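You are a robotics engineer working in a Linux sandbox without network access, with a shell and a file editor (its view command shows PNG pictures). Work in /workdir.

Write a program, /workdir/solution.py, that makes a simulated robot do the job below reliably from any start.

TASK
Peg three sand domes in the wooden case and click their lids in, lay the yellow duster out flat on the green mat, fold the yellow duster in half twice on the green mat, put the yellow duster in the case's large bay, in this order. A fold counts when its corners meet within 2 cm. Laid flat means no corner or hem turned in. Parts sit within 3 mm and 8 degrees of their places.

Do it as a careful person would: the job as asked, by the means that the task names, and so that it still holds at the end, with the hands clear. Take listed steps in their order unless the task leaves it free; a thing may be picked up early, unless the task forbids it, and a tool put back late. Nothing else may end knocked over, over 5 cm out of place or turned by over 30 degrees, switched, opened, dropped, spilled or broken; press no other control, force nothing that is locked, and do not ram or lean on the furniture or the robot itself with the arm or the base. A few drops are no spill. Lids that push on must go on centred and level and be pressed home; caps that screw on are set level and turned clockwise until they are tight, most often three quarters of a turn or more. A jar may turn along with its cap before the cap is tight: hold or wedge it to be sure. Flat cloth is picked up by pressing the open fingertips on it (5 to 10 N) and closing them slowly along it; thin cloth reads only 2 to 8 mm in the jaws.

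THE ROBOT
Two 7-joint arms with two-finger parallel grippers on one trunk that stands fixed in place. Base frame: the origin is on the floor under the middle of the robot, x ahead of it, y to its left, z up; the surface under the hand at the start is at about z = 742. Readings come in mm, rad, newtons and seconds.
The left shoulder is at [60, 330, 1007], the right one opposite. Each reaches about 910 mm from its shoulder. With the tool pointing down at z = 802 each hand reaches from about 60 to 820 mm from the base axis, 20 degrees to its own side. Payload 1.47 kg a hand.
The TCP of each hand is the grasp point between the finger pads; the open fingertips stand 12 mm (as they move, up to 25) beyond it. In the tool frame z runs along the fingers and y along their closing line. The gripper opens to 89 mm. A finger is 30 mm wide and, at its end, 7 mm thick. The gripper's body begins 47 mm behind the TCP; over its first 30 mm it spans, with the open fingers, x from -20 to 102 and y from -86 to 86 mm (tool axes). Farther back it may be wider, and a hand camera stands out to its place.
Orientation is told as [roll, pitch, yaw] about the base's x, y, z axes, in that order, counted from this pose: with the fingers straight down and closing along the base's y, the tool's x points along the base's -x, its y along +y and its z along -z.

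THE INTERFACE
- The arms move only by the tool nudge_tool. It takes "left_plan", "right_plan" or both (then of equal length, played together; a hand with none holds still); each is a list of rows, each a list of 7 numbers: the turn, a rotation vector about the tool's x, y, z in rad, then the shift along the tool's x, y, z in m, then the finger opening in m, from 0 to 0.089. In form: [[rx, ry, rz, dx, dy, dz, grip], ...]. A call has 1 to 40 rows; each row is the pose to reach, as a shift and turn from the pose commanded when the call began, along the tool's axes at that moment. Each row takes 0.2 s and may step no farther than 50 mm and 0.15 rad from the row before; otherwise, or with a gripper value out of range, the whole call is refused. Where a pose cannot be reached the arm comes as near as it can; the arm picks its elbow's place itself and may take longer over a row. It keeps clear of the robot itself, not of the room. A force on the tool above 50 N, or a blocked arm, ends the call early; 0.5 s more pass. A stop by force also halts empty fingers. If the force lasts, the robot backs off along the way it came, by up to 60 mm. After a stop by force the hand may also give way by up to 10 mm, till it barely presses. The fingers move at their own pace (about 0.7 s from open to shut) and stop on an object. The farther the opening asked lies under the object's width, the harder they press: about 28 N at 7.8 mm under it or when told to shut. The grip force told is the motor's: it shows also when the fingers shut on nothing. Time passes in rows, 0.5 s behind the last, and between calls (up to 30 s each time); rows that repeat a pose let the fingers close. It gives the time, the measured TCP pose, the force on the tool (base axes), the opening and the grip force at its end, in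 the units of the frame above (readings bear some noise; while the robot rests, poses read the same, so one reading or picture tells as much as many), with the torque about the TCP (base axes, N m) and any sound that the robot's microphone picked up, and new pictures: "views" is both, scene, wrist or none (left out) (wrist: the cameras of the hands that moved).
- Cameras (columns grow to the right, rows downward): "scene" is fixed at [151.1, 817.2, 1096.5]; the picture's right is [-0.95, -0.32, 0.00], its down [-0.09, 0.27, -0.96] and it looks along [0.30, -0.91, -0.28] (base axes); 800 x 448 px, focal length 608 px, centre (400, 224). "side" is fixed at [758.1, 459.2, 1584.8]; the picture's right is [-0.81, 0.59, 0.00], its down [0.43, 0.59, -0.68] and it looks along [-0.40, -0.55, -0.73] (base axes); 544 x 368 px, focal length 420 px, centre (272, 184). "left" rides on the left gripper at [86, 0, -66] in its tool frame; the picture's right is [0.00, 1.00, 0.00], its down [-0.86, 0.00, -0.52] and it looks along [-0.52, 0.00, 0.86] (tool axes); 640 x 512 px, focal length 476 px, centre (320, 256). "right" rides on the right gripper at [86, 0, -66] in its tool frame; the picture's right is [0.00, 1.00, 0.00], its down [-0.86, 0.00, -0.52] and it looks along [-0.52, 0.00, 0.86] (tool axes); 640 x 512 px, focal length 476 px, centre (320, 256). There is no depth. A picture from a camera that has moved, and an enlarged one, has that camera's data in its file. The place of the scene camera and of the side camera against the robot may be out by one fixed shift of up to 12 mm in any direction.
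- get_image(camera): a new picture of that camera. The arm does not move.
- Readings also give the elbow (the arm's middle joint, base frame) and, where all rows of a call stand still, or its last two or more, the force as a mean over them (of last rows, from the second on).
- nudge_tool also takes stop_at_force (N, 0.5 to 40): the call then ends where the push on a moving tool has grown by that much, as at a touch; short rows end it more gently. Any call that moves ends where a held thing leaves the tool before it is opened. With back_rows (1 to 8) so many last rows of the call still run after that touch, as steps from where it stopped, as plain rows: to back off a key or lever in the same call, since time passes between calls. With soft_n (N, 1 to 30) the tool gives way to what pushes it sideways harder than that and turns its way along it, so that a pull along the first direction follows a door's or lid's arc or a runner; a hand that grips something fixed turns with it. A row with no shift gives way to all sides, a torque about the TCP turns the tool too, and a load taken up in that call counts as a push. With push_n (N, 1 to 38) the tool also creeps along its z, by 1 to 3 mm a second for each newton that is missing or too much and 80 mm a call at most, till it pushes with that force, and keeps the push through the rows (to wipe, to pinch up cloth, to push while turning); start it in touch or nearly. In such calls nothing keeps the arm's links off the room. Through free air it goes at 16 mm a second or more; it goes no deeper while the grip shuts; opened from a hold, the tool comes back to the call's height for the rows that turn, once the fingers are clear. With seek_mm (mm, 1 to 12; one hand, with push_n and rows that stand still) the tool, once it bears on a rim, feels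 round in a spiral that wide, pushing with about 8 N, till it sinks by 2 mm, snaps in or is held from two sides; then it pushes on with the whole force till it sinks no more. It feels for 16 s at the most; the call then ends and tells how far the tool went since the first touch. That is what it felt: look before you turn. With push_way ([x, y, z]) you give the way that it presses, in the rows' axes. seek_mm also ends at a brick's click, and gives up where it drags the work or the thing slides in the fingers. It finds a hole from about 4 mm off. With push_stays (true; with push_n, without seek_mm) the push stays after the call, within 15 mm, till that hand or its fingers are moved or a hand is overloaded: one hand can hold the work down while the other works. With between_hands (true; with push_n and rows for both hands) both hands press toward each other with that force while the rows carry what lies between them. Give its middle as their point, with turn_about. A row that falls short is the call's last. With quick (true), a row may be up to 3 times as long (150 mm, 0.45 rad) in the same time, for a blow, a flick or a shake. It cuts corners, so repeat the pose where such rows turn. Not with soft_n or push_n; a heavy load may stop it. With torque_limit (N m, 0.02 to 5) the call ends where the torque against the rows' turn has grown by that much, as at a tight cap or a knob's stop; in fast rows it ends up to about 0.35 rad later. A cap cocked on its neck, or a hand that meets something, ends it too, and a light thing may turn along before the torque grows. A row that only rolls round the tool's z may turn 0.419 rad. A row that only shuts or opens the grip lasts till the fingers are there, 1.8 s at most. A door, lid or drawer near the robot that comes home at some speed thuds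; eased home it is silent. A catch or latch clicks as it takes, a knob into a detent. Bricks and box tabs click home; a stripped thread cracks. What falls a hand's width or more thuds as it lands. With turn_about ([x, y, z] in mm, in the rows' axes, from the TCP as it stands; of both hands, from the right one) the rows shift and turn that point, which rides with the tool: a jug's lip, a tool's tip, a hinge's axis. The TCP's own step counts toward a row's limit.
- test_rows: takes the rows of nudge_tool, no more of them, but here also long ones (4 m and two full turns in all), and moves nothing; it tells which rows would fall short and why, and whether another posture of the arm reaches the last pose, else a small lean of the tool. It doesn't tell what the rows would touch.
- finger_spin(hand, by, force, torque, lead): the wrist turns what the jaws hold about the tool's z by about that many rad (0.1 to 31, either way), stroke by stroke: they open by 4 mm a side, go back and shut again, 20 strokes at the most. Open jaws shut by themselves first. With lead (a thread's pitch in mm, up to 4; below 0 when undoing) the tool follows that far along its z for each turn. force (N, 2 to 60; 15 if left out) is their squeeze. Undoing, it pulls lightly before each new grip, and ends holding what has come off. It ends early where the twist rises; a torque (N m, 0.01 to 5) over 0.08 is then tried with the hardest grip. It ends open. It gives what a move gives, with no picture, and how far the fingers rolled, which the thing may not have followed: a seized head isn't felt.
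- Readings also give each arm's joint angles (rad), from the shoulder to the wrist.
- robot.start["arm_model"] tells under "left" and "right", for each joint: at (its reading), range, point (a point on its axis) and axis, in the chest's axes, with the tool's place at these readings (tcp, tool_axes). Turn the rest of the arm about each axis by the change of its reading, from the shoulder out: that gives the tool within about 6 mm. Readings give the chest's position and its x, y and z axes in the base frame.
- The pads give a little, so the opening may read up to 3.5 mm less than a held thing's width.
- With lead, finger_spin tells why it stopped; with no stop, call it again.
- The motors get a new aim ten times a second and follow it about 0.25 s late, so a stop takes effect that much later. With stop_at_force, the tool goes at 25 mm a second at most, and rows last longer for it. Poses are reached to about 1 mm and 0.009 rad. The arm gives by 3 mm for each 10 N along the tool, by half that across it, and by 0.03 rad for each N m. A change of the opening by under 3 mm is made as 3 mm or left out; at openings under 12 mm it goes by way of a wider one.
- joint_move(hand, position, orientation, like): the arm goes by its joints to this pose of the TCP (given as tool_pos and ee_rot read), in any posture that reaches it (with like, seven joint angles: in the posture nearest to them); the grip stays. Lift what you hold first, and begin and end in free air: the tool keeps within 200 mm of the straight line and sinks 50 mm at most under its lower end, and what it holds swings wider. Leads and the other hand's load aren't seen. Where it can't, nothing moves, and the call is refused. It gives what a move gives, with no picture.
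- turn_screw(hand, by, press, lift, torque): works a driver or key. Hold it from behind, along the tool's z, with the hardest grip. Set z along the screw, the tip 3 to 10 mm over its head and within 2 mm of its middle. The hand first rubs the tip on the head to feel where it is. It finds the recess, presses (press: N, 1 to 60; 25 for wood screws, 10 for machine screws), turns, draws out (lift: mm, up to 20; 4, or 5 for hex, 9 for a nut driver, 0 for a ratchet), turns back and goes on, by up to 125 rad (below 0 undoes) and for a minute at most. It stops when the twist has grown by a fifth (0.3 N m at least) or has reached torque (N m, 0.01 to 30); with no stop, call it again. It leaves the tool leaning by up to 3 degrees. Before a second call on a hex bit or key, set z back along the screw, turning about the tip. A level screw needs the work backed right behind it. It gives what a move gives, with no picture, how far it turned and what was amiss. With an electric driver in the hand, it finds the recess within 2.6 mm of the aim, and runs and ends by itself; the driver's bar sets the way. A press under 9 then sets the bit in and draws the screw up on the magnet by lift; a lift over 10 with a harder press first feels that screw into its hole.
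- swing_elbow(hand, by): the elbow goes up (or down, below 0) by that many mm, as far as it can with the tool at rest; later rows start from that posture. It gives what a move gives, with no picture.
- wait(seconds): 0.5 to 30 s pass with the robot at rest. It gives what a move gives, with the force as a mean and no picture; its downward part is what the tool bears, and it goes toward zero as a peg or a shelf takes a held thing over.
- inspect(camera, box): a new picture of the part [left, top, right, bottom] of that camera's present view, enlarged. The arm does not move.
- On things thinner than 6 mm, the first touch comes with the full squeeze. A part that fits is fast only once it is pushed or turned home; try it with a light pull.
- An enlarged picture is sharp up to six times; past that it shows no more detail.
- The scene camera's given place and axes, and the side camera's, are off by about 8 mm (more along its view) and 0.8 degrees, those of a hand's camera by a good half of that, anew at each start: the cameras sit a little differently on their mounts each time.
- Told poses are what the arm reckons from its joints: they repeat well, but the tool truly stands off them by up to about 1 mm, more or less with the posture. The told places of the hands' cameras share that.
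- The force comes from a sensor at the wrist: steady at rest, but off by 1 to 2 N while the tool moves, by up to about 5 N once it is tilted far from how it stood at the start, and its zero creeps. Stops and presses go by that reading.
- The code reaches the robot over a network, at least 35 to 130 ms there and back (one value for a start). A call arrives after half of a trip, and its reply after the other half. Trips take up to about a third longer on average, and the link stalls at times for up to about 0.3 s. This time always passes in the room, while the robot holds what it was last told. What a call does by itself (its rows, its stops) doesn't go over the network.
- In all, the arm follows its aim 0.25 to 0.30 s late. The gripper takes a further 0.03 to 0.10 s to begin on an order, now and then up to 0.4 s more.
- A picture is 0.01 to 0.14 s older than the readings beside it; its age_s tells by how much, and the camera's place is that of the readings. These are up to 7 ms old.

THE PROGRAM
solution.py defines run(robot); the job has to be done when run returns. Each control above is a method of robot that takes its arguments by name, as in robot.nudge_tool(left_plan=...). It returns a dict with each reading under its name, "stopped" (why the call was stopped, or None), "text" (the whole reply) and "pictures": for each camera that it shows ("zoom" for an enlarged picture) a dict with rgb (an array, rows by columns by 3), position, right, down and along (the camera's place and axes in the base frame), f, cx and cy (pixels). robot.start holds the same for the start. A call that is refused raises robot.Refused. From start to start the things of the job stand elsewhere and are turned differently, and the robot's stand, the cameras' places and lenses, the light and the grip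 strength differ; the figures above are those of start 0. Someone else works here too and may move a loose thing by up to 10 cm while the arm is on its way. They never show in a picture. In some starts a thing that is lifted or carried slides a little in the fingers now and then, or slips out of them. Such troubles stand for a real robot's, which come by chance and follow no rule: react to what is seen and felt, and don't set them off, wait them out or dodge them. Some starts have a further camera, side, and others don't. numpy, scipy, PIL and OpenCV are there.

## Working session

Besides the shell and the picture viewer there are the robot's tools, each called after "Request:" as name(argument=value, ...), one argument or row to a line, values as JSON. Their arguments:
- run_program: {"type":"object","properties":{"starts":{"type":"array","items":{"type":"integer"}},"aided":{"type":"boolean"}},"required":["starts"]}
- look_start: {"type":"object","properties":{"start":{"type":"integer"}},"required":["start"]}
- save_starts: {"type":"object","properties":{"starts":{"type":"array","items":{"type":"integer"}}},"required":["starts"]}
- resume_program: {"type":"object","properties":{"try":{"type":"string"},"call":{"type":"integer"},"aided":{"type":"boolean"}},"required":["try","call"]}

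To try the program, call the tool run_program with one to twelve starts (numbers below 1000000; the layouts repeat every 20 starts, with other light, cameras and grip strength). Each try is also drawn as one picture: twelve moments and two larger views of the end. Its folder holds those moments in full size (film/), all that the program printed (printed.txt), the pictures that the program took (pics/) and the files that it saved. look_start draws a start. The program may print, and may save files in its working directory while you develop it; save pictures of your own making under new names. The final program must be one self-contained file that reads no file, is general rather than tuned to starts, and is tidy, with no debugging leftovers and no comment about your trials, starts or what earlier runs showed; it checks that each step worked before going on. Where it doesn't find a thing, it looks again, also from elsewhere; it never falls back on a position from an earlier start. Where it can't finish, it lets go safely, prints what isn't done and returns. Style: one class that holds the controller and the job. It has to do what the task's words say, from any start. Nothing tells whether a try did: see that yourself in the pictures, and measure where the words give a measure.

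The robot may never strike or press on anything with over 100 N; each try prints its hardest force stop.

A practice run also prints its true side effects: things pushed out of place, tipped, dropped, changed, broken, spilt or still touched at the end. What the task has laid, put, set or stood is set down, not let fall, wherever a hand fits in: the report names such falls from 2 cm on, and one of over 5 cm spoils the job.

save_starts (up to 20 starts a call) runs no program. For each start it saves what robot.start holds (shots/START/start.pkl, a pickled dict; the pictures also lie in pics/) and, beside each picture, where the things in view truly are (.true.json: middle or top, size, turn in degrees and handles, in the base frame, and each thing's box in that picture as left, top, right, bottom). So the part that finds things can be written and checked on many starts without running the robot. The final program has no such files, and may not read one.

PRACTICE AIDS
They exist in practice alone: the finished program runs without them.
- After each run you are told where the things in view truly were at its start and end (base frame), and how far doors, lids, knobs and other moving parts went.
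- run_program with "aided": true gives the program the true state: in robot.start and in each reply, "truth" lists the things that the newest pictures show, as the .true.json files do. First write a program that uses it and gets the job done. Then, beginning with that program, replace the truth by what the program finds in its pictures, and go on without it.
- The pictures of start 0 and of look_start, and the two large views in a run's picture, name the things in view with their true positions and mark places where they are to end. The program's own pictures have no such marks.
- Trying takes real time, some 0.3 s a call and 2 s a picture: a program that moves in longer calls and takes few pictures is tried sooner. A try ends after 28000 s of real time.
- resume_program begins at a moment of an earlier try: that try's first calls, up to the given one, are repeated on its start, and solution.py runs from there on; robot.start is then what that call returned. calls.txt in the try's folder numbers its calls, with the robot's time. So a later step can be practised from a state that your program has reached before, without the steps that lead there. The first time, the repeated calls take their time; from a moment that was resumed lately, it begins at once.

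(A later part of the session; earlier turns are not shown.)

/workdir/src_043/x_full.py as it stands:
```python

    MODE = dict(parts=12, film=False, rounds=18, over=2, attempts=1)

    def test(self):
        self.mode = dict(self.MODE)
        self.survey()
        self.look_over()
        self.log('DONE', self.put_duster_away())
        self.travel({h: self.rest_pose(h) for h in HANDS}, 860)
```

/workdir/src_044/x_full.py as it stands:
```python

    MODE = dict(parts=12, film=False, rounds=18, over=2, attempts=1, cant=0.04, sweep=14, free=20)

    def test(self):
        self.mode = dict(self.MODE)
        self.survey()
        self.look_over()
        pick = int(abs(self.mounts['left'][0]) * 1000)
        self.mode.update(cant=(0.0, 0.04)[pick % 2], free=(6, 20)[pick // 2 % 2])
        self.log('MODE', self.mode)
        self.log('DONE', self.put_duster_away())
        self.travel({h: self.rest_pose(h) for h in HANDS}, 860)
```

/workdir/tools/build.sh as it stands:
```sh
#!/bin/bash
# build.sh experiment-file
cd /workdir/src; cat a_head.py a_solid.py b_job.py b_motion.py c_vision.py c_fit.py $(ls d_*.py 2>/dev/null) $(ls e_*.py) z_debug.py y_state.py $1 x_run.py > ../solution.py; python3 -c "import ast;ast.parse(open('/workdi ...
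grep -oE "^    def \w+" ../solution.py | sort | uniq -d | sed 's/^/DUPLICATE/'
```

```bash
cd /workdir; wc -l src/*; cat src/e_fold.py
```

```text
   144 src/a_head.py
    26 src/a_solid.py
     3 src/b_job.py
   290 src/b_motion.py
   116 src/c_fit.py
   143 src/c_vision.py
   192 src/d_0survey.py
   331 src/d_1parts.py
   521 src/e_cloth.py
   332 src/e_fold.py
    22 src/x_cloth.py
    88 src/x_flip.py
    26 src/x_fold.py
    14 src/x_full.py
    52 src/x_grip.py
    18 src/x_parts.py
    47 src/x_pinch.py
    13 src/x_run.py
     8 src/x_scoop.py
     7 src/x_stroke.py
    42 src/x_survey.py
    31 src/x_touch.py
     2 src/y_state.py
    88 src/z_debug.py
  2556 total

    # ------------------------------------------------------------------ the duster: folding and stowing

    @staticmethod
    def corner_of(outline, guess, onward, outward, within=(55, 55)):
        """The corner of an outline near guess that points these two ways; None if it has none there."""
        points = (outline - guess) @ np.stack([onward, outward], 1)
        points = points[(abs(points) < within).all(1)]
        if len(points) < 15:
            return None
        back = points[points.sum(1).argmax()] - points
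        edges = [points[(back[:, 1 - k] > 10) & (back[:, 1 - k] < 38) & (back[:, k] < 9), k] for k in (0, 1)]
        return guess + np.percentile(edges[0], 80) * onward + np.percentile(edges[1], 80) * outward if min(map(len, edges)) > 3 else None

    def outline_seen(self, hand, name=None):
        """Where a hand's camera sees the duster border on the mat, taking it to lie flat."""
        pic = self.picture(hand, name)
        mask = self.duster_mask(pic)
        if mask is None:
            return np.zeros((0, 2))
        red, _, _ = self.tints(pic)
        beside_mat = cv2.dilate(((red < 0.15) & (mask == 0)).astype(np.uint8), np.ones((9, 9), np.uint8))
        pixels = np.concatenate(cv2.findContours(mask, cv2.RETR_EXTERNAL, cv2.CHAIN_APPROX_NONE)[0])[:, 0]
        pixels = pixels[(pixels > 1).all(1) & (pixels < np.array(mask.shape[::-1]) - 2).all(1) & (beside_mat[pixels[:, 1], pixels[:, 0]] > 0)]
        return on_plane(pic, pixels, TABLE + 2)[:, :2]

    def hem_of(self, square, way, leftward=(-1, 1)):
        """The side of the duster that faces this way, with each hand's corner of it."""
        k = int(np.argmax((square.corners + np.roll(square.corners, -1, 0)) @ way))
        ends = np.roll(square.corners, -k, 0)[:2]
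        inward = perp(unit(ends[1] - ends[0]))
        hem = SimpleNamespace(inward=inward, across=perp(inward) * np.sign(perp(inward) @ leftward),
                              length=square.sides[1 - k % 2::2].mean(), corners={})
        for h, end in zip(HANDS, sorted(ends, key=lambda end: -end @ hem.across)):
            corner = self.corner_of(square.line, end, -inward, SIGN[h] * hem.across)
            hem.corners[h] = end if corner is None else corner
        hem.breadth = norm(hem.corners['left'] - hem.corners['right'])
        return hem

    def pose_at(self, hand, point, attitude, opening=0):
        """The pose, or array of poses, with the holding end of the fingertips at point, and no part of them lower."""
        axes, end = axes_of(attitude), self.end[hand]
        rise = PAD / 2 * (abs(axes[..., 2, :1]) + end * axes[..., 2, :1]) + (opening / 2 + 7) * abs(axes[..., 2, 1:2])
        return SimpleNamespace(place=point - axes @ [end * PAD / 2, 0, tip_length(opening)] + UP * rise, attitude=attitude)

    def facing(self, hand, place, way, bias=0.0):
        """The yaw that turns the fingertips' holding ends this way, or the nearest that the wrist allows."""
        easy = self.easy_yaw(hand, place)
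        return easy + np.clip(bias + wrap(bearing(-self.end[hand] * way) - easy - bias), -2.75, 2.75)

    def astride(self, hand, corner, into, depth, opening, bias):
        """The most upright pose with a fingertip on either side of a corner, their holding ends lowest."""
        yaw = self.facing(hand, corner, into, bias)
        attitudes = np.c_[np.full(13, yaw), np.outer(np.linspace(0.08, 0.68, 13), self.end[hand] * heading(yaw))]
        places = self.pose_at(hand, at(corner + into * depth, TABLE), attitudes, opening).place
        lack = self.misfit(hand, places, attitudes)
        k = np.argmin(lack + np.arange(13))
        self.log('astride', hand, np.round(attitudes[k], 2), round(lack[k]))  #dbg
        if lack[k] > 12:
            raise Trouble('a corner is out of reach')
        return SimpleNamespace(place=places[k], attitude=attitudes[k])

    def leanings(self, hand, points, yaw, lean, level=False):
        """The attitudes nearest to a lean in which a hand passes through points, their costs, and the arm at
        each point. Level, both fingertips stay at one height."""
        leans = np.outer(np.arange(-16, 17) * 0.05, heading(yaw)) if level else LEANS[::2]
        attitudes = np.c_[np.full(len(leans), yaw), leans]
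        poses = self.pose_at(hand, np.tile(points, (len(attitudes), 1)), np.repeat(attitudes, len(points), 0))
        lack = self.misfit(hand, poses.place, poses.attitude).reshape(len(attitudes), -1).max(1)
        cost = ((leans - lean) ** 2).sum(1) + lack / 15 + 3 * (lack > 15)
        best = np.argsort(cost)[:150]
        return attitudes[best], cost[best], [self.arm(hand, poses.place[best * len(points) + k], attitudes[best]).balls for k in range(len(points))]

    def stance(self, points, yaws, lean=0.0, level=False):
        """The poses in which both hands pass through their points, leaning apart as nearly so much as they can,
        clear of each other and the room."""
        across = unit((points['left'][-1] - points['right'][-1])[:2])
        (left, left_cost, left_arms), (right, right_cost, right_arms) = (
            self.leanings(h, points[h], yaws[h], -SIGN[h] * across * lean, level) for h in HANDS)
        gap = np.min(list(map(self.gaps_between, left_arms, right_arms)), 0)
        cost = left_cost[:, None] + right_cost + np.maximum(18 - gap, 0) / 20 + 3 * (gap < 0)
        i, k = np.unravel_index(cost.argmin(), cost.shape)
        self.log('stance cost %.2f gap %.0f' % (cost[i, k], gap[i, k]), np.round([left[i], right[k]], 2).tolist())  #dbg
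        if cost[i, k] > 3:
            raise Trouble('the duster is out of reach')
        return {h: [self.pose_at(h, point, attitude) for point in points[h]] for h, attitude in zip(HANDS, (left[i], right[k]))}

    @staticmethod
    def abreast(corners, inward, inset, stations):
        """Both hands' points, inset from two corners, at stations given as (how far inward, how high)."""
        across = unit(corners['left'] - corners['right'])
        return {h: np.array([at(corners[h] - SIGN[h] * across * inset + inward * u, z) for u, z in stations]) for h in HANDS}

    def carry_cloth(self, ways, **options):
        self.play({h: [(pose.place, pose.attitude, None) for pose in way] for h, way in ways.items()}, **options)
        if not all(self.holds(h) for h in ways):
            raise Trouble('the duster slipped')

    def first_fold(self, square):
        """Hangs the duster by its left hem, lays its lower half out to the right and brings that hem back over it,
        aiming at the corners that the hands see there."""
        hem, held, inset, self.end = self.hem_of(square, np.array([0, 1.0])), 16, 50, dict.fromkeys(HANDS, 0)
        spots = {h: self.spot(hem.corners[h] + hem.inward * held - SIGN[h] * hem.across * 30, bearing(hem.inward),
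                              -SIGN[h] * hem.across, neat=True) for h in HANDS}
        inward, across = np.array([0, -1.0]), np.array([-1.0, 0])
        origin = np.array([self.near_x + 35, self.left_y - 45])
        start = {'left': origin, 'right': origin - across * hem.breadth}
        half, hang = hem.length / 2, TABLE + hem.length - 60

        def stance(corners, inward, stations, level=False, inset=inset):
            yaws = {h: self.easy_yaw(h, corners[h]) + wrap(bearing(inward) - self.easy_yaw(h, corners[h])) for h in HANDS}
            return self.stance(self.abreast(corners, inward, inset, stations), yaws, level=level)

        taking = stance(hem.corners, hem.inward, [(held, TABLE)], True, 30)
        legs = [stance(start, inward, stations) for stations in (
            [(-10, hang - 120), (-75, hang + 12)], [(-75, hang + 2), (20, hang - 16), (80, hang - 32)],
            [(145, hang - 75), (half + 30, TABLE + half - 50), (half - 30, TABLE + 0.58 * half)], [(held + 60, TABLE + 48)])]
        if self.mode['film']: self.true_corners('before')  #dbg
        self.pinch(spots, {h: [self.pose_at(h, at(spots[h].xy, TABLE), taking[h][0].attitude, spots[h].opening)]
                           + [leg[h][-1] for leg in legs] for h in HANDS}, tries=1)
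        for attempt in range(3):
            for leg, hold in zip(legs, (3, 0, 0, 1)):
                self.carry_cloth(leg, step=30, hold=hold)
            goal = {h: self.corner_of(self.outline_seen(h, 'corner'), start[h] + inward * 30, -inward, SIGN[h] * across, (90, 30)) for h in HANDS}
            self.log('corners', np.round(origin), round(hem.breadth), goal)  #dbg
            self.true_corners('look')  #dbg
            if all(corner is not None for corner in goal.values()):
                line = goal['left'] - goal['right']
                if abs(norm(line) - hem.breadth) < 14 and abs(line @ inward) < 25 and (goal['left'] - origin) @ inward < 85:
                    break
            self.log('RELAY')  #dbg
        else:
            raise Trouble('the lower corners do not lie out')
        inward, inset = perp(unit(line)), inset + (norm(line) - hem.breadth) / 2
        self.carry_cloth(stance(goal, inward, [(held + 4, TABLE + 28), (held, TABLE + 23)], True, inset), step=14, hold=1)
        self.say('end', HANDS)  #dbg
        self.true_corners('end')  #dbg
        self.release(spots)
        self.true_corners('released'); self.gaps('released')  #dbg
        self.stroke_along(goal, inward * 18, 42)

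    def stroke_along(self, corners, back, start):
        """Strokes the upper layer outward to both ends of a line that runs so far back from two corners."""
        ways = self.plan_strokes(np.array([corners[h] + back for h in HANDS]), 80, start, -2)
        if ways:
            self.stroke(ways, True)

    def smooth_first_fold(self, size):
        """Strokes out what rucks the first fold has left; gives the outline."""
        for attempt in range(4):
            square = self.folded(self.find_duster('fold1'), size, 'fold1')
            if not len(square.rucks):
                return square
            if attempt < 3:
                hem = self.hem_of(square, np.array([0, 1.0]))
                back = np.percentile((square.rucks - hem.corners['left']) @ hem.inward, (60, 25, 50)[attempt])
                self.stroke_along(hem.corners, hem.inward * np.clip(back, 18, 110), 72)
        raise Trouble('the first fold stays rucked')

    def take_corners(self, hem, grips, legs, turn=0.0):
        """Squeezes all layers of a hem's corners up between the fingers, one hand after the other, standing so that
        they can follow these legs and turn outward by so much."""
        self.travel({'right': self.rest_pose('right')}, 860)
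        for h in HANDS:
            corner, into = hem.corners[h], unit(hem.inward - SIGN[h] * hem.across)
            for depth, opening in grips:
                pose = self.astride(h, corner, into, depth, opening, -SIGN[h] * turn / 2)
                if h == 'right':
                    self.make_way(pose)
                self.hover({h: opening}, {h: [pose] + [leg[h][-1] for leg in legs]}, 35)
                seen = self.corner_of(self.outline_seen(h, 'astride'), corner, -hem.inward, SIGN[h] * hem.across, (40, 40))
                self.log('corner', h, depth, opening, np.round(corner), None if seen is None else np.round(seen))  #dbg
                if seen is not None:
                    pose.place, corner = pose.place + at(seen - corner, 0), seen
                self.gather({h: pose}, {h: opening}, {h: at(into, 0) * 0.35}, 16)
                self.true_corners('pinched'); self.zoom(h, self.fingertip(h), 50, 'pinched')  #dbg
                if self.read(h, 'width') > 1.6:
                    break
                self.log('MISS astride', h, self.read(h, 'width'))  #dbg
            else:
                raise Trouble('a corner was missed')

    def make_way(self, pose):
        """Gives the hem some slack, and leans the left hand away until the right one has room at this pose."""
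        away = unit((self.fingertip('left') - pose.place)[:2])
        point = self.fingertip('left') + axes_of(self.attitude['left'])[:, 0] * self.end['left'] * PAD / 2 - at(away * 10, 8)
        attitudes, costs, (arms,) = self.leanings('left', point[None], self.attitude['left'][0], -away * 0.3)
        gaps = self.gaps_between(arms, self.arm('right', pose.place[None], pose.attitude[None]).balls)[:, 0]
        k = np.argmin(costs + np.maximum(30 - gaps, 0) / 30)
        self.log('way', np.round(attitudes[k], 2), round(gaps[k]))  #dbg
        self.carry_cloth({'left': [self.pose_at('left', point, attitudes[k])]})

    def set_free(self, hem, stroke):
        """Opens the hands, draws them outward over the corners by stroke, and lifts them."""
        self.say('end', HANDS)  #dbg
        self.true_corners('end')  #dbg
        if self.mode['film']: [self.zoom(h, self.fingertip(h), 60, 'end') for h in HANDS]  #dbg
        self.play({h: [(self.place[h] + UP * 13 * abs(axes_of(self.attitude[h])[2, 1]), None, 26)] for h in HANDS}, hold=3)
        if self.mode['film']: self.true_corners('open')  #dbg
        ways = {h: [self.place[h] + at((SIGN[h] * hem.across - 0.25 * hem.inward) * stroke, z) for z in (0, 45)] for h in HANDS}
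        for k, step in enumerate((12, 25)):
            self.play({h: [(*self.free_pose(h, ways[h][k], self.attitude[h]), None)] for h in HANDS}, step=step)
        self.true_corners('freed'); self.gaps('freed')  #dbg

    def second_fold(self, square):
        """Lifts the near end over onto the far one, aiming at the corners that the hands see there. The hands lean
        apart and turn outward by half a turn, so that the corners point onward again."""
        hem, far = (self.hem_of(square, np.array([way, 0.0])) for way in (-1, 1))
        held, self.end = 22, {'left': -1, 'right': 1}
        half, arm = hem.length / 2, hem.length / 2 - held
        route = [(-half - 0.8 * arm, 0.45 * arm, 31, 0.2, 0.45), (-half - 0.35 * arm, 0.8 * arm, 33, 0.45, 0.7),
                 (-half + 0.15 * arm, 0.85 * arm, 38, 0.7, 0.9), (-half + 0.6 * arm, 0.62 * arm, 38, 1, 0.9),
                 (-held - 8, 42, 38, 1, 0.9), (-held, 16, 38, 1, 0.9)]

        def stance(u, height, inset, turned, lean):
            points = self.abreast(far.corners, hem.inward, inset, [(u, TABLE + height)])
            yaws = {h: self.facing(h, points[h][0], heading(bearing(hem.inward) + SIGN[h] * np.pi * (turned - 0.25)),
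                                   SIGN[h] * np.pi * (turned - 0.5)) for h in HANDS}
            return self.stance(points, yaws, lean)

        legs = [stance(*station) for station in route]
        self.take_corners(hem, ((21, 68), (25, 76), (29, 84)), legs, np.pi)
        self.carry_cloth({h: [leg[h][0] for leg in legs[:4]] for h in HANDS}, step=25, hold=1)
        outline = self.outline_seen('left', 'corner')
        for h in HANDS:
            seen = self.corner_of(outline, far.corners[h], -far.inward, SIGN[h] * far.across, (40, 35))
            self.log('far', h, np.round(far.corners[h]), seen)  #dbg
            far.corners[h] = far.corners[h] if seen is None else seen
        for station in route[4:]:
            self.carry_cloth(stance(*station), step=14, hold=1)
        self.set_free(far, 45)

    def press_on(self, points, yaws, opening):
        """Presses the right hand's fingertips on the folded duster at the first point; gives its poses at all."""
        self.end = {'right': 0}
        way = [self.pose_at('right', point, self.leanings('right', point[None], yaw, 0.0, True)[0][0], opening)
               for point, yaw in zip(points, yaws)]
        self.hover({'right': opening}, {'right': way}, 50)
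        self.play({'right': [(way[0].place + UP * 14, way[0].attitude, None)]}, step=20)
        self.press(['right'], 4)
        self.say('press', ['right'])  #dbg
        return way

    def slide(self, square):
        """Slides the folded duster to the side of the large bay, and turns its last crease towards that."""
        inward, goal = self.hem_of(square, np.array([-1.0, 0])).inward, placed([BAY_OFFSET, -CASE_HALF[1] - 138], self.case)
        far = self.shoulder['left'][0] + np.sqrt(max(675 ** 2 - (self.shoulder['left'][1] - goal[1] - SIDE / 4) ** 2, 0))
        goal[0] = max(min(goal[0], far - SIDE / 4), self.near_x + 65)
        turn, easy = wrap(self.case[2] - np.pi / 2 - bearing(inward)), self.easy_yaw('right', goal)
        yaw = easy + wrap(bearing(inward) + turn / 2 - easy, np.pi) - turn / 2
        start, end = self.press_on([at(xy, TABLE) for xy in (square.centre, goal)], (yaw, yaw + turn), 80)
        self.play({'right': [(self.place['right'] + end.place - start.place, end.attitude, None)]}, step=11, hold=1, push_n=4)
        self.say('slid', ['right'])  #dbg
        self.lift(['right'], 50)

    def iron(self, square):
        """Flattens the corners that the hands have squeezed: of two fingertips on the duster, the inner one holds it
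        down while the outer one strokes out to the corner."""
        hem, length = self.hem_of(square, np.array([0, -1.0]), (1, 0)), 62
        for side in HANDS:
            out, easy = unit(SIGN[side] * hem.across - hem.inward), self.easy_yaw('right', hem.corners[side])
            self.press_on([at(hem.corners[side] - out * (length + 14), TABLE)], [easy + wrap(bearing(perp(out)) - easy, np.pi)], 12)
            self.work_fingers({'right': 12 + length}, {'right': at(out, 0) * length / 2}, 4)
            self.say('ironed', ['right'])  #dbg
            self.lift(['right'], 45)
            self.true_corners('ironed'); self.gaps('ironed'); self.zoom('right', at(hem.corners[side], TABLE), 55, 'ironed')  #dbg

    def stow(self, square):
        """Takes the folded duster by both ends of its last crease and draws it over the rim into the large bay."""
        ahead = heading(self.case[2])
        hem, held, inset = self.hem_of(square, perp(ahead), ahead), 28, 42
        self.end = dict.fromkeys(HANDS, -1)
        bay = SimpleNamespace(inward=-perp(ahead), across=ahead, corners={
            h: placed([BAY_OFFSET + SIGN[h] * hem.breadth / 2, hem.length / 2 + 8], self.case) for h in HANDS})

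        def stance(side, stations):
            points = self.abreast(side.corners, side.inward, inset, stations)
            return self.stance(points, {h: self.facing(h, points[h][-1], side.inward - SIGN[h] * side.across) for h in HANDS}, 0.2)

        height = TABLE + self.mode['height']
        legs = [stance(hem, [(held - 6, TABLE + 45)]), stance(bay, [(hem.length + 45, height)]), stance(bay, [(held + 55, height)]),
                stance(bay, [(held + 12, CASE_FLOOR + 36), (held, CASE_FLOOR + 18)])]
        self.true_corners('before')  #dbg
        self.take_corners(hem, ((26, 76), (30, 84), (36, 88)), legs)
        for leg in legs:
            self.carry_cloth(leg, step=14)
            self.say('leg', HANDS); self.true_corners('leg'); self.gaps('leg'); self.peek((self.fingertip('right') + self.fingertip('left')) / 2 - [0, 40, 20], 130, 'leg')  #dbg
        self.set_free(bay, 8)

    def folded(self, shape, size, name):
        """The outline of the folded duster, if it has this size (along x, along y); layers that do not meet would
        make it larger."""
        square = shape and self.square_of(shape)
        if square is None:
            raise Trouble('the duster is not folded square')
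        along_x = int(abs(unit(square.corners[1] - square.corners[0])[0]) < 0.7)
        over = np.array([square.sides[along_x::2], square.sides[1 - along_x::2]]) - np.array(size)[:, None]
        self.log('FOLDED', name, np.round(size), 'over', np.round(over).tolist(), 'wavy', round(square.wavy), 'blunt', np.round(square.blunt).tolist(), 'skew', round(square.skew), 'rucks', len(square.rucks)); self.gaps(name)  #dbg
        if name in ('fold1', 'fold2', 'bay'): [self.zoom(HANDS[name != 'bay'], at(c, TABLE), 45, 'z' + name) for c in square.corners if norm(np.array(self.thing('yellow duster')['own_corners'])[:, :2] - c).min() < 40]  #dbg
        if over.max() > 35 or over.min() < -35 or square.wavy > 35:
            raise Trouble("the duster's corners do not meet")
        return square

    def duster_in_bay(self, size):
        middle = placed([BAY_OFFSET, 0], self.case)
        self.travel({'left': (*self.view_pose('left', at(middle, TABLE), 400, -1.5 * np.pi), 89), 'right': self.rest_pose('right')}, 860)
        pic = self.picture('left', 'bay')
        self.case = self.refine_box(pic, CASE_HALF, CASE_TOP, self.case)
        square = self.folded(self.duster_shape(pic, CASE_FLOOR + 6), size, 'bay')
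        self.log('in bay', np.round(abs(local(square.line, self.case) - [BAY_OFFSET, 0]).max(0)))  #dbg
        if abs(local(square.line, self.case) - [BAY_OFFSET, 0]).max() > BAY_HALF + 3:
            raise Trouble('the duster hangs over the rim of the bay')

    def put_duster_away(self):
        """Lays the duster flat, folds it twice and stows it; where a step goes wrong, it begins anew."""
        for _ in range(self.mode['attempts']):
            try:
                square = self.flatten()
                self.log('FLAT')  #dbg
                size = DUSTER[::1 if self.hem_of(square, np.array([0, 1.0])).breadth < SIDE else -1]
                self.first_fold(square)
                self.second_fold(self.smooth_first_fold(size / [1, 2]))
                self.look_over()
                self.slide(self.folded(self.find_duster('raw'), size / 2, 'raw'))
                self.iron(self.folded(self.find_duster('slid'), size[::-1] / 2, 'slid'))
                self.stow(self.folded(self.find_duster('fold2'), size[::-1] / 2, 'fold2'))
                self.duster_in_bay(size[::-1] / 2)
                return True
            except Trouble as trouble:
                self.log('TROUBLE!', trouble)  #dbg
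                self.let_go()
        return False
```

```bash
cd /workdir; cat src/b_motion.py; cat src/x_full.py; cat tools/mockfold.py; cat tools/sum.py
```

```text
    def __init__(self, robot):
        self.robot = robot
        self.reply = robot.start
        model = self.reply['arm_model']
        self.shoulder = {h: np.add(self.reply['chest position'], model[h]['point'][0]) for h in HANDS}
        self.sense = {h: np.sign(model[h]['axis'][0][2]) for h in HANDS}
        self.links = {h: SimpleNamespace(**{k: np.array(v, float) for k, v in model[h].items()}) for h in HANDS}
        self.place, self.attitude, self.grip = {}, {}, {}
        for h in HANDS:
            self.sync(h, rewind=True)
            self.grip[h] = 0.0 if self.read(h, 'finger_force') > 3 else min(89.0, float(self.read(h, 'width')))
        self.wall = self.shoulder['right'][1] - 160
        self.mounts, self.lenses = {h: np.zeros(6) for h in HANDS}, {}
        self.mat, self.near_x, self.left_y, self.case, self.board = None, None, None, None, None
        self.free, self.loose, self.mistaken, self.held = None, {}, [], None
        self.pegged, self.lidded = [None] * 3, [None] * 3
        self.snaps, self.board_pushes = 0, 0
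        self.random = np.random.default_rng(0)
        self.truth, self.shots, self.t0, self.mode = robot.start.get('truth'), 0, time.time(), {}  #dbg

    # ------------------------------------------------------------------ the arms' geometry

    def read(self, hand, name):
        return np.array(self.reply[f'{hand}_{name}'], float)

    def easy_yaw(self, hand, place):
        """The yaw that leaves the last joint in the middle of its range."""
        return bearing(np.asarray(place)[:2] - self.shoulder[hand][:2]) - np.pi

    def arm(self, hand, places, attitudes):
        """Where the arm lies for an array of tool poses, with its elbow up."""
        shoulder, axes = self.shoulder[hand], axes_of(attitudes)
        z = axes[..., 2]
        hand_balls = places[:, None] + HAND_BALLS[:, :3] @ axes.transpose(0, 2, 1)
        flange = hand_balls[:, -1]
        offset = unit((flange - shoulder) * [1, 1, 0])
        for _ in range(3):
            offset = unit(offset - z * (offset * z).sum(1, keepdims=True))
            wrist = flange - 76 * offset
            span, out = norm(wrist - shoulder), unit((wrist - shoulder) * [1, 1, 0])
            rise = np.arcsin((wrist - shoulder)[:, 2] / span) + np.arccos(
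                np.clip((UPPER_ARM ** 2 + span ** 2 - FOREARM ** 2) / (2 * UPPER_ARM * span), -1, 1))
            elbow = shoulder + UPPER_ARM * (out * np.cos(rise)[:, None] + UP * np.sin(rise)[:, None])
            dip = np.arctan2((wrist - elbow)[:, 2], ((wrist - elbow) * out).sum(1)) - 0.222
            forearm = out * np.cos(dip)[:, None] + UP * np.sin(dip)[:, None]
            bend = np.arctan2((z * out).sum(1) * np.sin(dip) - z[:, 2] * np.cos(dip), (z * forearm).sum(1))
            offset = np.where(bend[:, None] > 0.15, forearm, out)
        offset = unit(flange - wrist)
        guess = bearing(places - shoulder) - np.pi - attitudes[:, 0]
        roll = guess + wrap(np.arctan2(-(offset * axes[..., 1]).sum(1), (offset * axes[..., 0]).sum(1)) - guess)
        links = [wrist, (2 * wrist + elbow) / 3, (wrist + 2 * elbow) / 3, elbow, (elbow + shoulder) / 2]
        return SimpleNamespace(axes=axes, balls=np.concatenate([hand_balls, np.stack(links, 1)], 1), wrist=wrist,
                               elbow=elbow, out=out, span=span, bend=bend, roll=roll)

    def wall_shortfall(self, hand, arm):
        """By how much the arm comes too near the wall beside the table."""
        ahead = ((arm.elbow - self.shoulder[hand]) * arm.out).sum(1)
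        swung = self.shoulder[hand][1] + 0.6 * np.minimum(ahead - 52, 0) + 52 * arm.out[:, 1]
        nearest = np.min([(arm.balls[:, :6, 1] - RADII[:6]).min(1) - 25, arm.wrist[:, 1] - 152,
                          np.minimum(arm.elbow[:, 1], swung) - 152], 0)
        return np.maximum(self.wall - nearest, 0)

    def misfit(self, hand, places, attitudes, nearest=190):
        """Zero for tool poses that the arm reaches clear of the room, with its wrist no nearer than that to its
        shoulder; else about the mm that it lacks."""
        arm = self.arm(hand, places, attitudes)
        edges = places[:, None] + HAND_EDGES @ arm.axes.transpose(0, 2, 1)
        lacks = [arm.span - 625, nearest - arm.span, 100 * (0.25 - arm.bend), 100 * (abs(arm.roll) - 2.8),
                 (self.ground(edges, 15) + 8 - edges[..., 2]).max(1),
                 (self.ground(arm.balls[:, 3:7], 40) + 8 + RADII[3:7] - arm.balls[:, 3:7, 2]).max(1)]
        return np.maximum(lacks, 0).sum(0) + self.wall_shortfall(hand, arm)

    def ground(self, xy, margin):
        """The height of what stands at these places: the mat, the case's rim, its large bay or its domes."""
        if self.case is None:
            return np.full(xy.shape[:-1], TABLE)
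        xy = local(xy, self.case)
        blocks = [((PEG_OFFSET, 0), np.array([21, 91]) + margin), ((BAY_OFFSET, 0), BAY_HALF - margin), (0, CASE_HALF + margin)]
        return np.select([(abs(xy - middle) < half).all(-1) for middle, half in blocks], [792.0, CASE_FLOOR, CASE_TOP], TABLE)

    def best_pose(self, hand, tip, yaw, lean=(0, 0), leans=LEANS, flat=True):
        """The pose that fits and leans most nearly as asked, with the fingertips (flat: their lowest edge) at tip."""
        for options in (np.array([lean], float), leans):
            attitudes = np.c_[np.full(len(options), yaw), options]
            axes = axes_of(attitudes)
            places = tip - axes @ FINGERTIP + flat * UP * (15 * abs(axes[:, 2, :1]) + 5 * abs(axes[:, 2, 1:2]))
            lack = self.misfit(hand, places, attitudes)
            cost = norm(options - lean) + 0.1 * lack
            k = np.argmin(cost)
            if lack[k] == 0:
                break
        return SimpleNamespace(place=places[k], attitude=attitudes[k], lack=lack[k], cost=cost[k])

    @staticmethod
    def gaps_between(lefts, rights):
        """The room between the arms for each of these left and each of these right ones, given by their balls."""
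        apart = cdist(lefts.reshape(-1, 3), rights.reshape(-1, 3)).reshape(len(lefts), len(RADII), len(rights), -1)
        return (apart - RADII[:, None, None] - RADII).min((1, 3))

    def arms_gap(self, left, right):
        return self.gaps_between(*(self.arm(h, p.place[None], p.attitude[None]).balls for h, p in zip(HANDS, (left, right))))[0, 0]

    def chain(self, hand, joints):
        """The TCP, the tool's axes, the elbow and the Jacobian for an array of joint angles."""
        links = self.links[hand]
        turn, shift = np.tile(np.eye(3), (len(joints), 1, 1)), self.shoulder[hand] - links.point[0]
        points, axes = [], []
        for point, axis, change in zip(links.point, unit(links.axis), (joints - links.at).T):
            points.append(turn @ point + shift)
            axes.append(turn @ axis)
            turn = turn @ Rotation.from_rotvec(np.outer(change, axis)).as_matrix()
            shift = points[-1] - turn @ point
        tcp = turn @ links.tcp + shift
        jacobian = np.concatenate([np.cross(axes, tcp - points) / 1000, axes], 2).transpose(1, 2, 0)
        return tcp, turn @ links.tool_axes.T, points[3], jacobian

    def reach(self, hand, joints, place, axes):
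        """The joint angles and the elbow with which an arm reaches a pose nearby; like the arm, it changes them least."""
        for _ in range(2):
            tcp, tool, elbow, jacobian = self.chain(hand, joints)
            error = np.c_[(place - tcp) / 1000, Rotation.from_matrix(axes @ tool.transpose(0, 2, 1)).as_rotvec()]
            inverse = jacobian.transpose(0, 2, 1) @ np.linalg.inv(jacobian @ jacobian.transpose(0, 2, 1) + 1e-5 * np.eye(6))
            joints = joints + (inverse @ error[..., None])[..., 0]
        return joints, elbow

    def elbow_room(self, hand, joints, way):
        """How far each of these postures keeps the elbow off the wall and high up, and the joints off their limits
        and off the shoulder's dead point, while the hand follows the way."""
        room, (low, high) = np.full(len(joints), np.inf), self.links[hand].range.T
        for (a, u), (b, v) in zip([(self.place[hand], self.attitude[hand])] + way, way):
            for s in np.linspace(0, 1, 2 + int(norm(b - a) / 30 + norm(v - u) / 0.15))[1:]:
                joints, elbow = self.reach(hand, joints, a + s * (b - a), axes_of(u + s * (v - u)))
                room = np.min([room, elbow[:, 1] - self.wall - 140, elbow[:, 2] - TABLE - 220, abs(elbow[:, 1]) - 60,
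                               15 + 100 * np.minimum(joints - low, high - joints).min(1),
                               50 * np.hypot(joints[:, 1], np.cos(joints[:, 2]))], 0)
        return room

    # ------------------------------------------------------------------ motion

    def order(self, control, **arguments):
        try:
            self.reply = control(**arguments)
        except self.robot.Refused as refusal:
            raise Trouble(f'a move was refused: {refusal}') from None
        self.watch()  #dbg

    def mind_elbow(self, hand, way):
        """Swivels an arm about its resting hand where the posture that it has leaves too little room on that way."""
        place, axes = self.place[hand], axes_of(self.attitude[hand])
        postures = [self.read(hand, 'joint angles')[None]]
        if self.elbow_room(hand, postures[0], way)[0] > 18:
            return
        for sign in (1, -1):
            onward = sign * np.eye(7)[0]
            for _ in range(12):
                free = np.linalg.svd(self.chain(hand, postures[-1])[3][0])[2][-1]
                onward = free * np.sign(free @ onward)
                postures.append(self.reach(hand, postures[-1] + 0.2 * onward, place, axes)[0])
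            postures.reverse()
        postures = np.concatenate(postures)
        room = self.elbow_room(hand, postures, way)
        room = np.minimum(room[1:-1], (room[:-2] + room[2:]) / 2)
        steps = int(np.argmax(np.minimum(room, 35) - 0.7 * abs(np.arange(-11, 12)))) - 11
        self.log('elbow', hand, steps, np.round(room[[11, 11 + steps]]))  #dbg
        for k in np.linspace(0, steps, 1 + (abs(steps) + 2) // 3)[1:]:
            self.move_joints(hand, place, axes, postures[12 + round(k)])
        if steps: self.log('   joints off', np.round(self.read(hand, 'joint angles') - postures[12 + steps], 2).tolist())  #dbg

    def sync(self, hand, rewind=False):
        """Takes the measured pose for the commanded one; with rewind, the yaw's whole turns come from the joints."""
        self.place[hand] = self.read(hand, 'tool_pos')
        if rewind:
            yaw = self.easy_yaw(hand, self.place[hand]) - self.sense[hand] * self.read(hand, 'joint angles')[6]
        else:
            yaw = self.attitude[hand][0]
        self.attitude[hand] = attitude_of(self.tool_axes(hand), yaw)

    def tool_axes(self, hand):
        return Rotation.from_euler('xyz', self.read(hand, 'ee_rot')).as_matrix() @ DOWN

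    def fingertip(self, hand):
        return self.place[hand] + axes_of(self.attitude[hand]) @ FINGERTIP

    def play(self, ways, step=45.0, hold=0, **options):
        """Takes the hands through their waypoints (place, attitude, opening; None keeps a value) together."""
        turn = 0.13
        if options.get('quick'):
            step, turn = 90.0, 0.33
        now = {h: (self.place[h], self.attitude[h], self.grip[h]) for h in ways}
        poses = {h: [] for h in ways}
        for points in zip(*ways.values()):
            goal = {h: [old if new is None else np.array(new, float) for old, new in zip(now[h], point)]
                    for h, point in zip(ways, points)}
            rows = max(1, *(int(np.ceil(max(norm(goal[h][0] - now[h][0]) / step,
                                            1.08 * norm(goal[h][1] - now[h][1]) / turn))) for h in ways))
            for h, s in itertools.product(ways, np.arange(1, rows + 1) / rows):
                poses[h].append((now[h][0] + s * (goal[h][0] - now[h][0]), now[h][1] + s * (goal[h][1] - now[h][1]),
                                 float(goal[h][2])))
            now = goal
        for h in ways:
            poses[h] += poses[h][-1:] * hold
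        for first in range(0, max(map(len, poses.values())), 40):
            self.nudge({h: poses[h][first:first + 40] for h in ways}, options)
            if self.reply['stopped']:
                if 'stop_at_force' in options:
                    return
                raise Trouble(self.reply['stopped'])

    def nudge(self, poses, options):
        plans = {}
        for h, rows in poses.items():
            back = axes_of(self.attitude[h]).T
            plans[h + '_plan'] = [[*map(float, Rotation.from_matrix(back @ axes_of(o)).as_rotvec()),
                                   *map(float, back @ (p - self.place[h]) / 1000), g / 1000] for p, o, g in rows]
        self.order(self.robot.nudge_tool, **plans, **options)
        self.snaps += any(line.startswith('heard') and 'snap' in line for line in self.reply['text'].split('\n'))
        worst = 0
        for h, rows in poses.items():
            self.place[h], self.attitude[h], self.grip[h] = rows[-1]
            off = norm(self.place[h] - self.read(h, 'tool_pos'))
            turned = angle_between(axes_of(self.attitude[h]), self.tool_axes(h))
            felt = self.reply['stopped'] or 'push_n' in options
            if felt or off > 1.5 or turned > 0.02:
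                if not felt and (off > 6 or turned > 0.03): self.log('short', h, round(off, 1), round(turned, 3), self.notes())  #dbg
                self.sync(h)
            else:
                self.place[h] = 0.65 * self.place[h] + 0.35 * self.read(h, 'tool_pos')
            worst = max(worst, 0 if felt else off + 100 * turned)
        if worst > 30:
            raise Trouble('a hand fell short of its aim')

    def shift(self, hands, by, grip=None, **options):
        self.play({h: [(self.place[h] + by, None, grip)] for h in hands}, **options)

    def free_pose(self, hand, place, attitude):
        """The pose, or one near it that fits: leant about the fingertips, and moved off the wall if need be."""
        pose = self.best_pose(hand, place + axes_of(attitude) @ FINGERTIP, attitude[0], attitude[1:], flat=False)
        aside = self.wall_shortfall(hand, self.arm(hand, pose.place[None], pose.attitude[None]))[0]
        return pose.place + [aside, aside, 0], pose.attitude

    def travel(self, goals, height=0.0):
        """Brings hands to (place, attitude, opening) through free air, no lower than height on the way."""
        ways = {}
        for h, (place, attitude, grip) in goals.items():
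            start, end = (at(p, max(p[2], height)) for p in (self.place[h], place))
            ways[h] = [(*self.free_pose(h, start + s * (end - start), self.attitude[h] + s * (attitude - self.attitude[h])),
                        grip if s else None) for s in np.linspace(0, 1, 5)] + [(place, attitude, grip)]
        if all(place[2] >= height for place, _, _ in goals.values()):
            ways = {h: way[:-2] + way[-1:] for h, way in ways.items()}
        if all(self.place[h][2] >= height for h in goals):
            ways = {h: way[1:] for h, way in ways.items()}
        for h, way in ways.items():
            self.mind_elbow(h, [pose[:2] for pose in way])
        self.play(ways, quick=True, hold=1)

    def move_joints(self, hand, place, axes, like):
        self.order(self.robot.joint_move, hand=hand, position=place.tolist(), like=[float(q) for q in like],
                   orientation=Rotation.from_matrix(axes @ DOWN).as_euler('xyz').tolist())
        self.sync(hand, rewind=True)
        if self.reply['stopped']:
            raise Trouble(self.reply['stopped'])

    def posture(self, hand, place, attitude):
        """Goes to a pose by the joints, ending with the elbow up and the shoulder half turned."""
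        arm = self.arm(hand, place[None], attitude[None])
        way, sense = bearing(arm.out[0]), self.sense[hand]
        first = 0.5 * way + 0.1 if hand == 'right' else way
        self.move_joints(hand, place, axes_of(attitude), [sense * first, 0, sense * (way - first), 2, 0, 1.2, sense * arm.roll[0]])

    def tidy_arm(self, hand):
        """Brings an elbow that has strayed sideways or down back up."""
        place, attitude = self.place[hand], self.attitude[hand]
        strayed = norm(self.read(hand, 'elbow') - self.arm(hand, place[None], attitude[None]).elbow[0])
        if strayed > 90 or abs(self.read(hand, 'joint angles')[0]) > 1.4:
            self.posture(hand, place, attitude)

    def open_wide(self, hand):
        if self.read(hand, 'width') < 87:
            self.shift([hand], 0, grip=89, hold=2)

    def view_pose(self, hand, aim, distance, yaw, tilt=0.0):
        """The pose that fits and has the camera look at aim from that far, as nearly as it can from straight above
        (or tilted by so much, with the tool more upright)."""
        lean = (tilt - CAMERA_TILT) * heading(yaw)
        attitudes = np.c_[np.full(len(LEANS) + 1, yaw), np.r_[[lean], LEANS]]
        axes = axes_of(attitudes)
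        places = aim - axes @ (CAMERA + distance * np.array([-np.sin(CAMERA_TILT), 0, np.cos(CAMERA_TILT)]))
        k = np.argmin(norm(attitudes[:, 1:] - lean) + 0.1 * self.misfit(hand, places, attitudes))
        return places[k], attitudes[k]


    MODE = dict(parts=12, film=False, rounds=45, over=2, attempts=1, height=65, limit=830)

    def test(self):
        self.mode = dict(self.MODE)
        self.survey()
        self.look_over()
        pick = int(abs(self.mounts['left'][0]) * 1000)
        while self.reply['t'] < self.mode['limit'] - 180:
            pick += 1
            self.mode.update(height=(60, 90)[pick % 2])
            self.log('MODE', self.mode)
            self.log('DONE', self.put_duster_away())
        self.travel({h: self.rest_pose(h) for h in HANDS}, 860)
import sys; sys.path[:0]=['/workdir','/workdir/tools']
from mock import *
import os; os.chdir('/workdir/tmp')
for k in map(int,sys.argv[1:]):
    m=Mock(k); j=Job(m); m.job=j; j.say=lambda *a:None; j.keep=lambda *a:None; j.cloth_truth=lambda:None; j.peek=lambda *a:None; j.thing0=j.thing; j.gaps=lambda *a:None; j.zoom=lambda *a:None; j.true_corners=lambda *a:None
    j.log=lambda *a,**k:(print(*a,**k) if a[0][:6] in os.environ.get('SHOW','astrid stance elbow MISS way').split() else None)
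    c=j.thing('wooden case')['centre']; x0=max(c[0]-166,330+0.5*max(0,c[1]-70)); yl=c[1]-170; o=np.array([x0,yl])
    j.case=np.r_[c[:2],0.]; j.mat=j.case[:2]-[191,660]; j.wall=j.mat[1]-30; j.near_x=x0; j.left_y=yl
    j.mode=dict(j.MODE,film=False,**eval(os.environ.get('M','{}'))); j.outline_seen=lambda *a:np.zeros((0,2))
    print('=====',k,c); j.posture('left',*j.rest_pose('left')[:2]); j.posture('right',*j.rest_pose('right')[:2]); t=time.time()
    dx=float(os.environ.get('DX',35))
    j.corner_of=lambda o,g,*a:g; j.lower_hem=lambda hem,o,i:(o,i)
    dy=float(os.environ.get('DY',75)); fx=float(os.environ.get('FX',0))
    m.polys=[rect(o+[fx+156,-187],0,312,330),rect(o+[dx+156,-dy-83],0,312,165),rect(o+[dx+232,-dy-83],0,160,165),*[rect(np.array([max(min(c[0]+37,np.sqrt(675**2-(503-c[1])**2)-20),x0+65),c[1]-253]),0,165,160)]*2,rect(j.case[:2]+[37,0],0,160,165)]
    j.thing=lambda n:dict(own_corners=np.zeros((4,3))); j.look_over=lambda:None; j.refine_box=lambda p,h,t,c:c
    print(j.put_duster_away(),'cpu',time.time()-t,'margin',m.marg)
import sys,re,glob
for d in sorted(glob.glob('/workdir/runs/%s*'%sys.argv[1])):
    L=open(d+'/log.txt').read().split('\n'); out=[]
    for l in L:
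        m=re.search(r"cant': ([\d.]+).*free': (\d+)",l)
        if m: out.append('[c%s f%s]'%m.groups())
        m=re.search(r'ROUND after (\S+) area (\d+)',l)
        if m: out.append('%s'%m[1] if m[1]!='inf' and int(m[1])<100 else '(%d%%)'%(int(m[2])/1030))
        m=re.search(r' DO (.*)',l)
        if m: out.append(m[1].replace(' ','_').replace('stroke','S').replace('again','s').replace('hem','H')+'>')
        if 'TROUBLE' in l or 'MISS' in l or 'RELAY' in l or 'STOPPED' in l or 'Error' in l: out.append('{'+l.strip()[:70]+'}')
        if l.endswith('FLAT'): out.append('\n   FLAT@'+l.split()[0])
        m=re.search(r'GAPS (\w+) .* near (\[.*\]) max (\d+)',l)
        if m: out.append('%s:%s'%(m[1],m[3] if int(m[3])<250 else sorted(set(map(int,eval(m[2]))))))
    print(d[-2:],' '.join(out).replace('> ','>'))
```

```bash
cd /workdir; cat src/a_head.py
```

```text
"""Pegs three domes in the case, clicks their lids in, then flattens, folds and stows the duster.

Lengths are in mm and angles in rad, in the base frame. A hand's attitude is (yaw, lean x, lean y):
the fingers point from straight down towards (lean x, lean y) by that vector's length.
"""
import itertools
import json, time  #dbg
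from types import SimpleNamespace

import cv2
import numpy as np
from PIL import Image  #dbg
from scipy.optimize import least_squares
from scipy.spatial.distance import cdist
from scipy.spatial.transform import Rotation

HANDS = ('left', 'right')
SIGN = {'left': 1, 'right': -1}
TABLE = 742.0
DOWN = np.diag([-1.0, 1.0, -1.0])
UP = np.array([0.0, 0.0, 1.0])
CAMERA, CAMERA_TILT = np.array([86.0, 0.0, -66.0]), 0.544
FINGERTIP = np.array([0.0, 0.0, 25.0])
PAD = 29.0
UPPER_ARM, FOREARM = 297.7, 351.2
# Balls that enclose a hand (tool axes), and the radii of those along its arm from the wrist back.
HAND_BALLS = np.array([[0, 0, 5, 22], [0, 0, -60, 48], [80, 0, -70, 34], [0, 0, -125, 48], [0, 0, -190, 50],
                       [0, 0, -247, 62]], float)
RADII = np.r_[HAND_BALLS[:, 3], 75, 60, 65, 90, 65]
HAND_EDGES = np.array([[102, 28, -47], [102, -28, -47], [104, 0, -80], [-20, 62, -47], [-20, -62, -47],
                       [20, 62, -47], [20, -62, -47], [-45, 0, -95]], float)
# Points on a finger: across it, outward from its pad, and back from its tip.
FINGER = np.array([(x, y, z) for x in np.linspace(-14.5, 14.5, 7) for y, z in (
    (0, 0), (3.5, 0), (7, 0), (7, 4), (7, 8), (7, 12), (12, 17), (12, 21), (20, 26), (20, 34), (20, 45),
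    (0, 6), (0, 12), (0, 18), (0, 24))])
LEANS = np.array([v for v in itertools.product(np.arange(-20, 21) * 0.05, repeat=2) if np.hypot(*v) < 1.03])

GRID = 50.0
CASE_HALF, BOARD_HALF = np.array([152.0, 115.0]), np.array([100.0, 55.0])
CASE_FLOOR, CASE_TOP, BOARD_TOP, PEG_TOP = TABLE + 6, TABLE + 24, TABLE + 8, TABLE + 13.3
BAY_OFFSET, BAY_HALF, PEG_OFFSET, PEG_BAY_HALF = 37.0, 109.0, -112.2, 33.8
PEG_ROW = (-68.5, 0.0, 68.5)
DUSTER = np.array([312.0, 330.0])
SIDE = DUSTER.mean()


class Trouble(Exception):
    """A step did not go as planned."""


def unit(v):
    v = np.asarray(v, float)
    return v / np.maximum(np.linalg.norm(v, axis=-1, keepdims=True), 1e-9)


def norm(v):
    return np.linalg.norm(v, axis=-1)


def wrap(angle, period=2 * np.pi):
    return (angle + period / 2) % period - period / 2


def heading(angle):
    return np.array([np.cos(angle), np.sin(angle)])


def bearing(v):
    return np.arctan2(v[..., 1], v[..., 0])


def perp(v):
    return np.array([-v[1], v[0]])


def cross(a, b):
    return a[..., 0] * b[..., 1] - a[..., 1] * b[..., 0]


def at(xy, z):
    return np.array([xy[0], xy[1], z], float)


def local(xy, pose):
    """Places in the axes of a pose (x, y, angle) on the table."""
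    ahead = heading(pose[2])
    return (np.asarray(xy)[..., :2] - pose[:2]) @ np.stack([ahead, perp(ahead)], 1)


def placed(xy, pose):
    ahead = heading(pose[2])
    return pose[:2] + np.asarray(xy) @ np.stack([ahead, perp(ahead)])


def outside(*beyond):
    """The distance from a block, given how far a point lies beyond each pair of its faces; negative within."""
    beyond = np.stack(np.broadcast_arrays(*beyond), -1)
    return norm(np.maximum(beyond, 0)) + np.minimum(beyond.max(-1), 0)


def tip_length(opening):
    """How far the fingertips stand beyond the TCP."""
    return FINGERTIP[2] - 13 * (opening / 89) ** 2.5


def finger_points(opening):
    return np.concatenate([FINGER * [1, side, -1] + [0, side * opening / 2, tip_length(opening)] for side in (1, -1)])


def axes_of(attitude):
    """The tool's axes (columns) for one attitude or an array of them."""
    o = np.asarray(attitude, float)
    zero = np.zeros_like(o[..., 0])
    lean = Rotation.from_rotvec(np.stack([o[..., 2], -o[..., 1], zero], -1))
    return (lean * Rotation.from_rotvec(np.stack([zero, zero, o[..., 0]], -1))).as_matrix() @ DOWN


def attitude_of(axes, yaw_near):
    lean = unit(axes[:2, 2]) * np.arccos(np.clip(-axes[2, 2], -1, 1))
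    upright = Rotation.from_rotvec([-lean[1], lean[0], 0]).as_matrix() @ axes
    return np.array([yaw_near + wrap(bearing(-upright[:2, 0]) - yaw_near), *lean])


def angle_between(axes_a, axes_b):
    return Rotation.from_matrix(axes_a.T @ axes_b).magnitude()


def project(pic, points):
    d = np.asarray(points, float) - pic['position']
    depth = np.maximum(d @ pic['along'], 1e-3)
    return np.stack([pic['cx'] + pic['f'] * (d @ pic['right']) / depth,
                     pic['cy'] + pic['f'] * (d @ pic['down']) / depth], -1)


def rays(pic, pixels):
    uv = np.asarray(pixels, float)
    return pic['along'] + ((uv[..., :1] - pic['cx']) * pic['right'] + (uv[..., 1:] - pic['cy']) * pic['down']) / pic['f']


def on_plane(pic, pixels, z):
    d = rays(pic, pixels)
    return pic['position'] + d * (z - pic['position'][2]) / d[..., 2:]
```

```bash
cd /workdir/tools; timeout 250 python3 mockflat.py 15 2>&1 | tail -8; sed -i "s|m=re.search(r\"cant': (\[\\\\d.\]+).\*free': (\\\\d+)\",l)|m=re.search(r\"MODE.*height': (\\\\d+)\",l)|; s|'\[c%s f%s\]'%m.groups()|'[h%s]'%m.groups()|" sum.py; sed -n 5,6p sum.py; cd ..; tools/build.sh x_full.py; python3 -c "import solution"
```

```text
DO hem-1
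   GAP -7 [ 518. -291.  803.] [ 731. -301.  799.] {}
DO 1
DO stroke
DO -1
DO hem+1
DO hem+1 over
True cpu 24.97024703025818 margin 160.05267571122107
        m=re.search(r"MODE.*height': (\d+)",l)
        if m: out.append('[h%s]'%m.groups())
```

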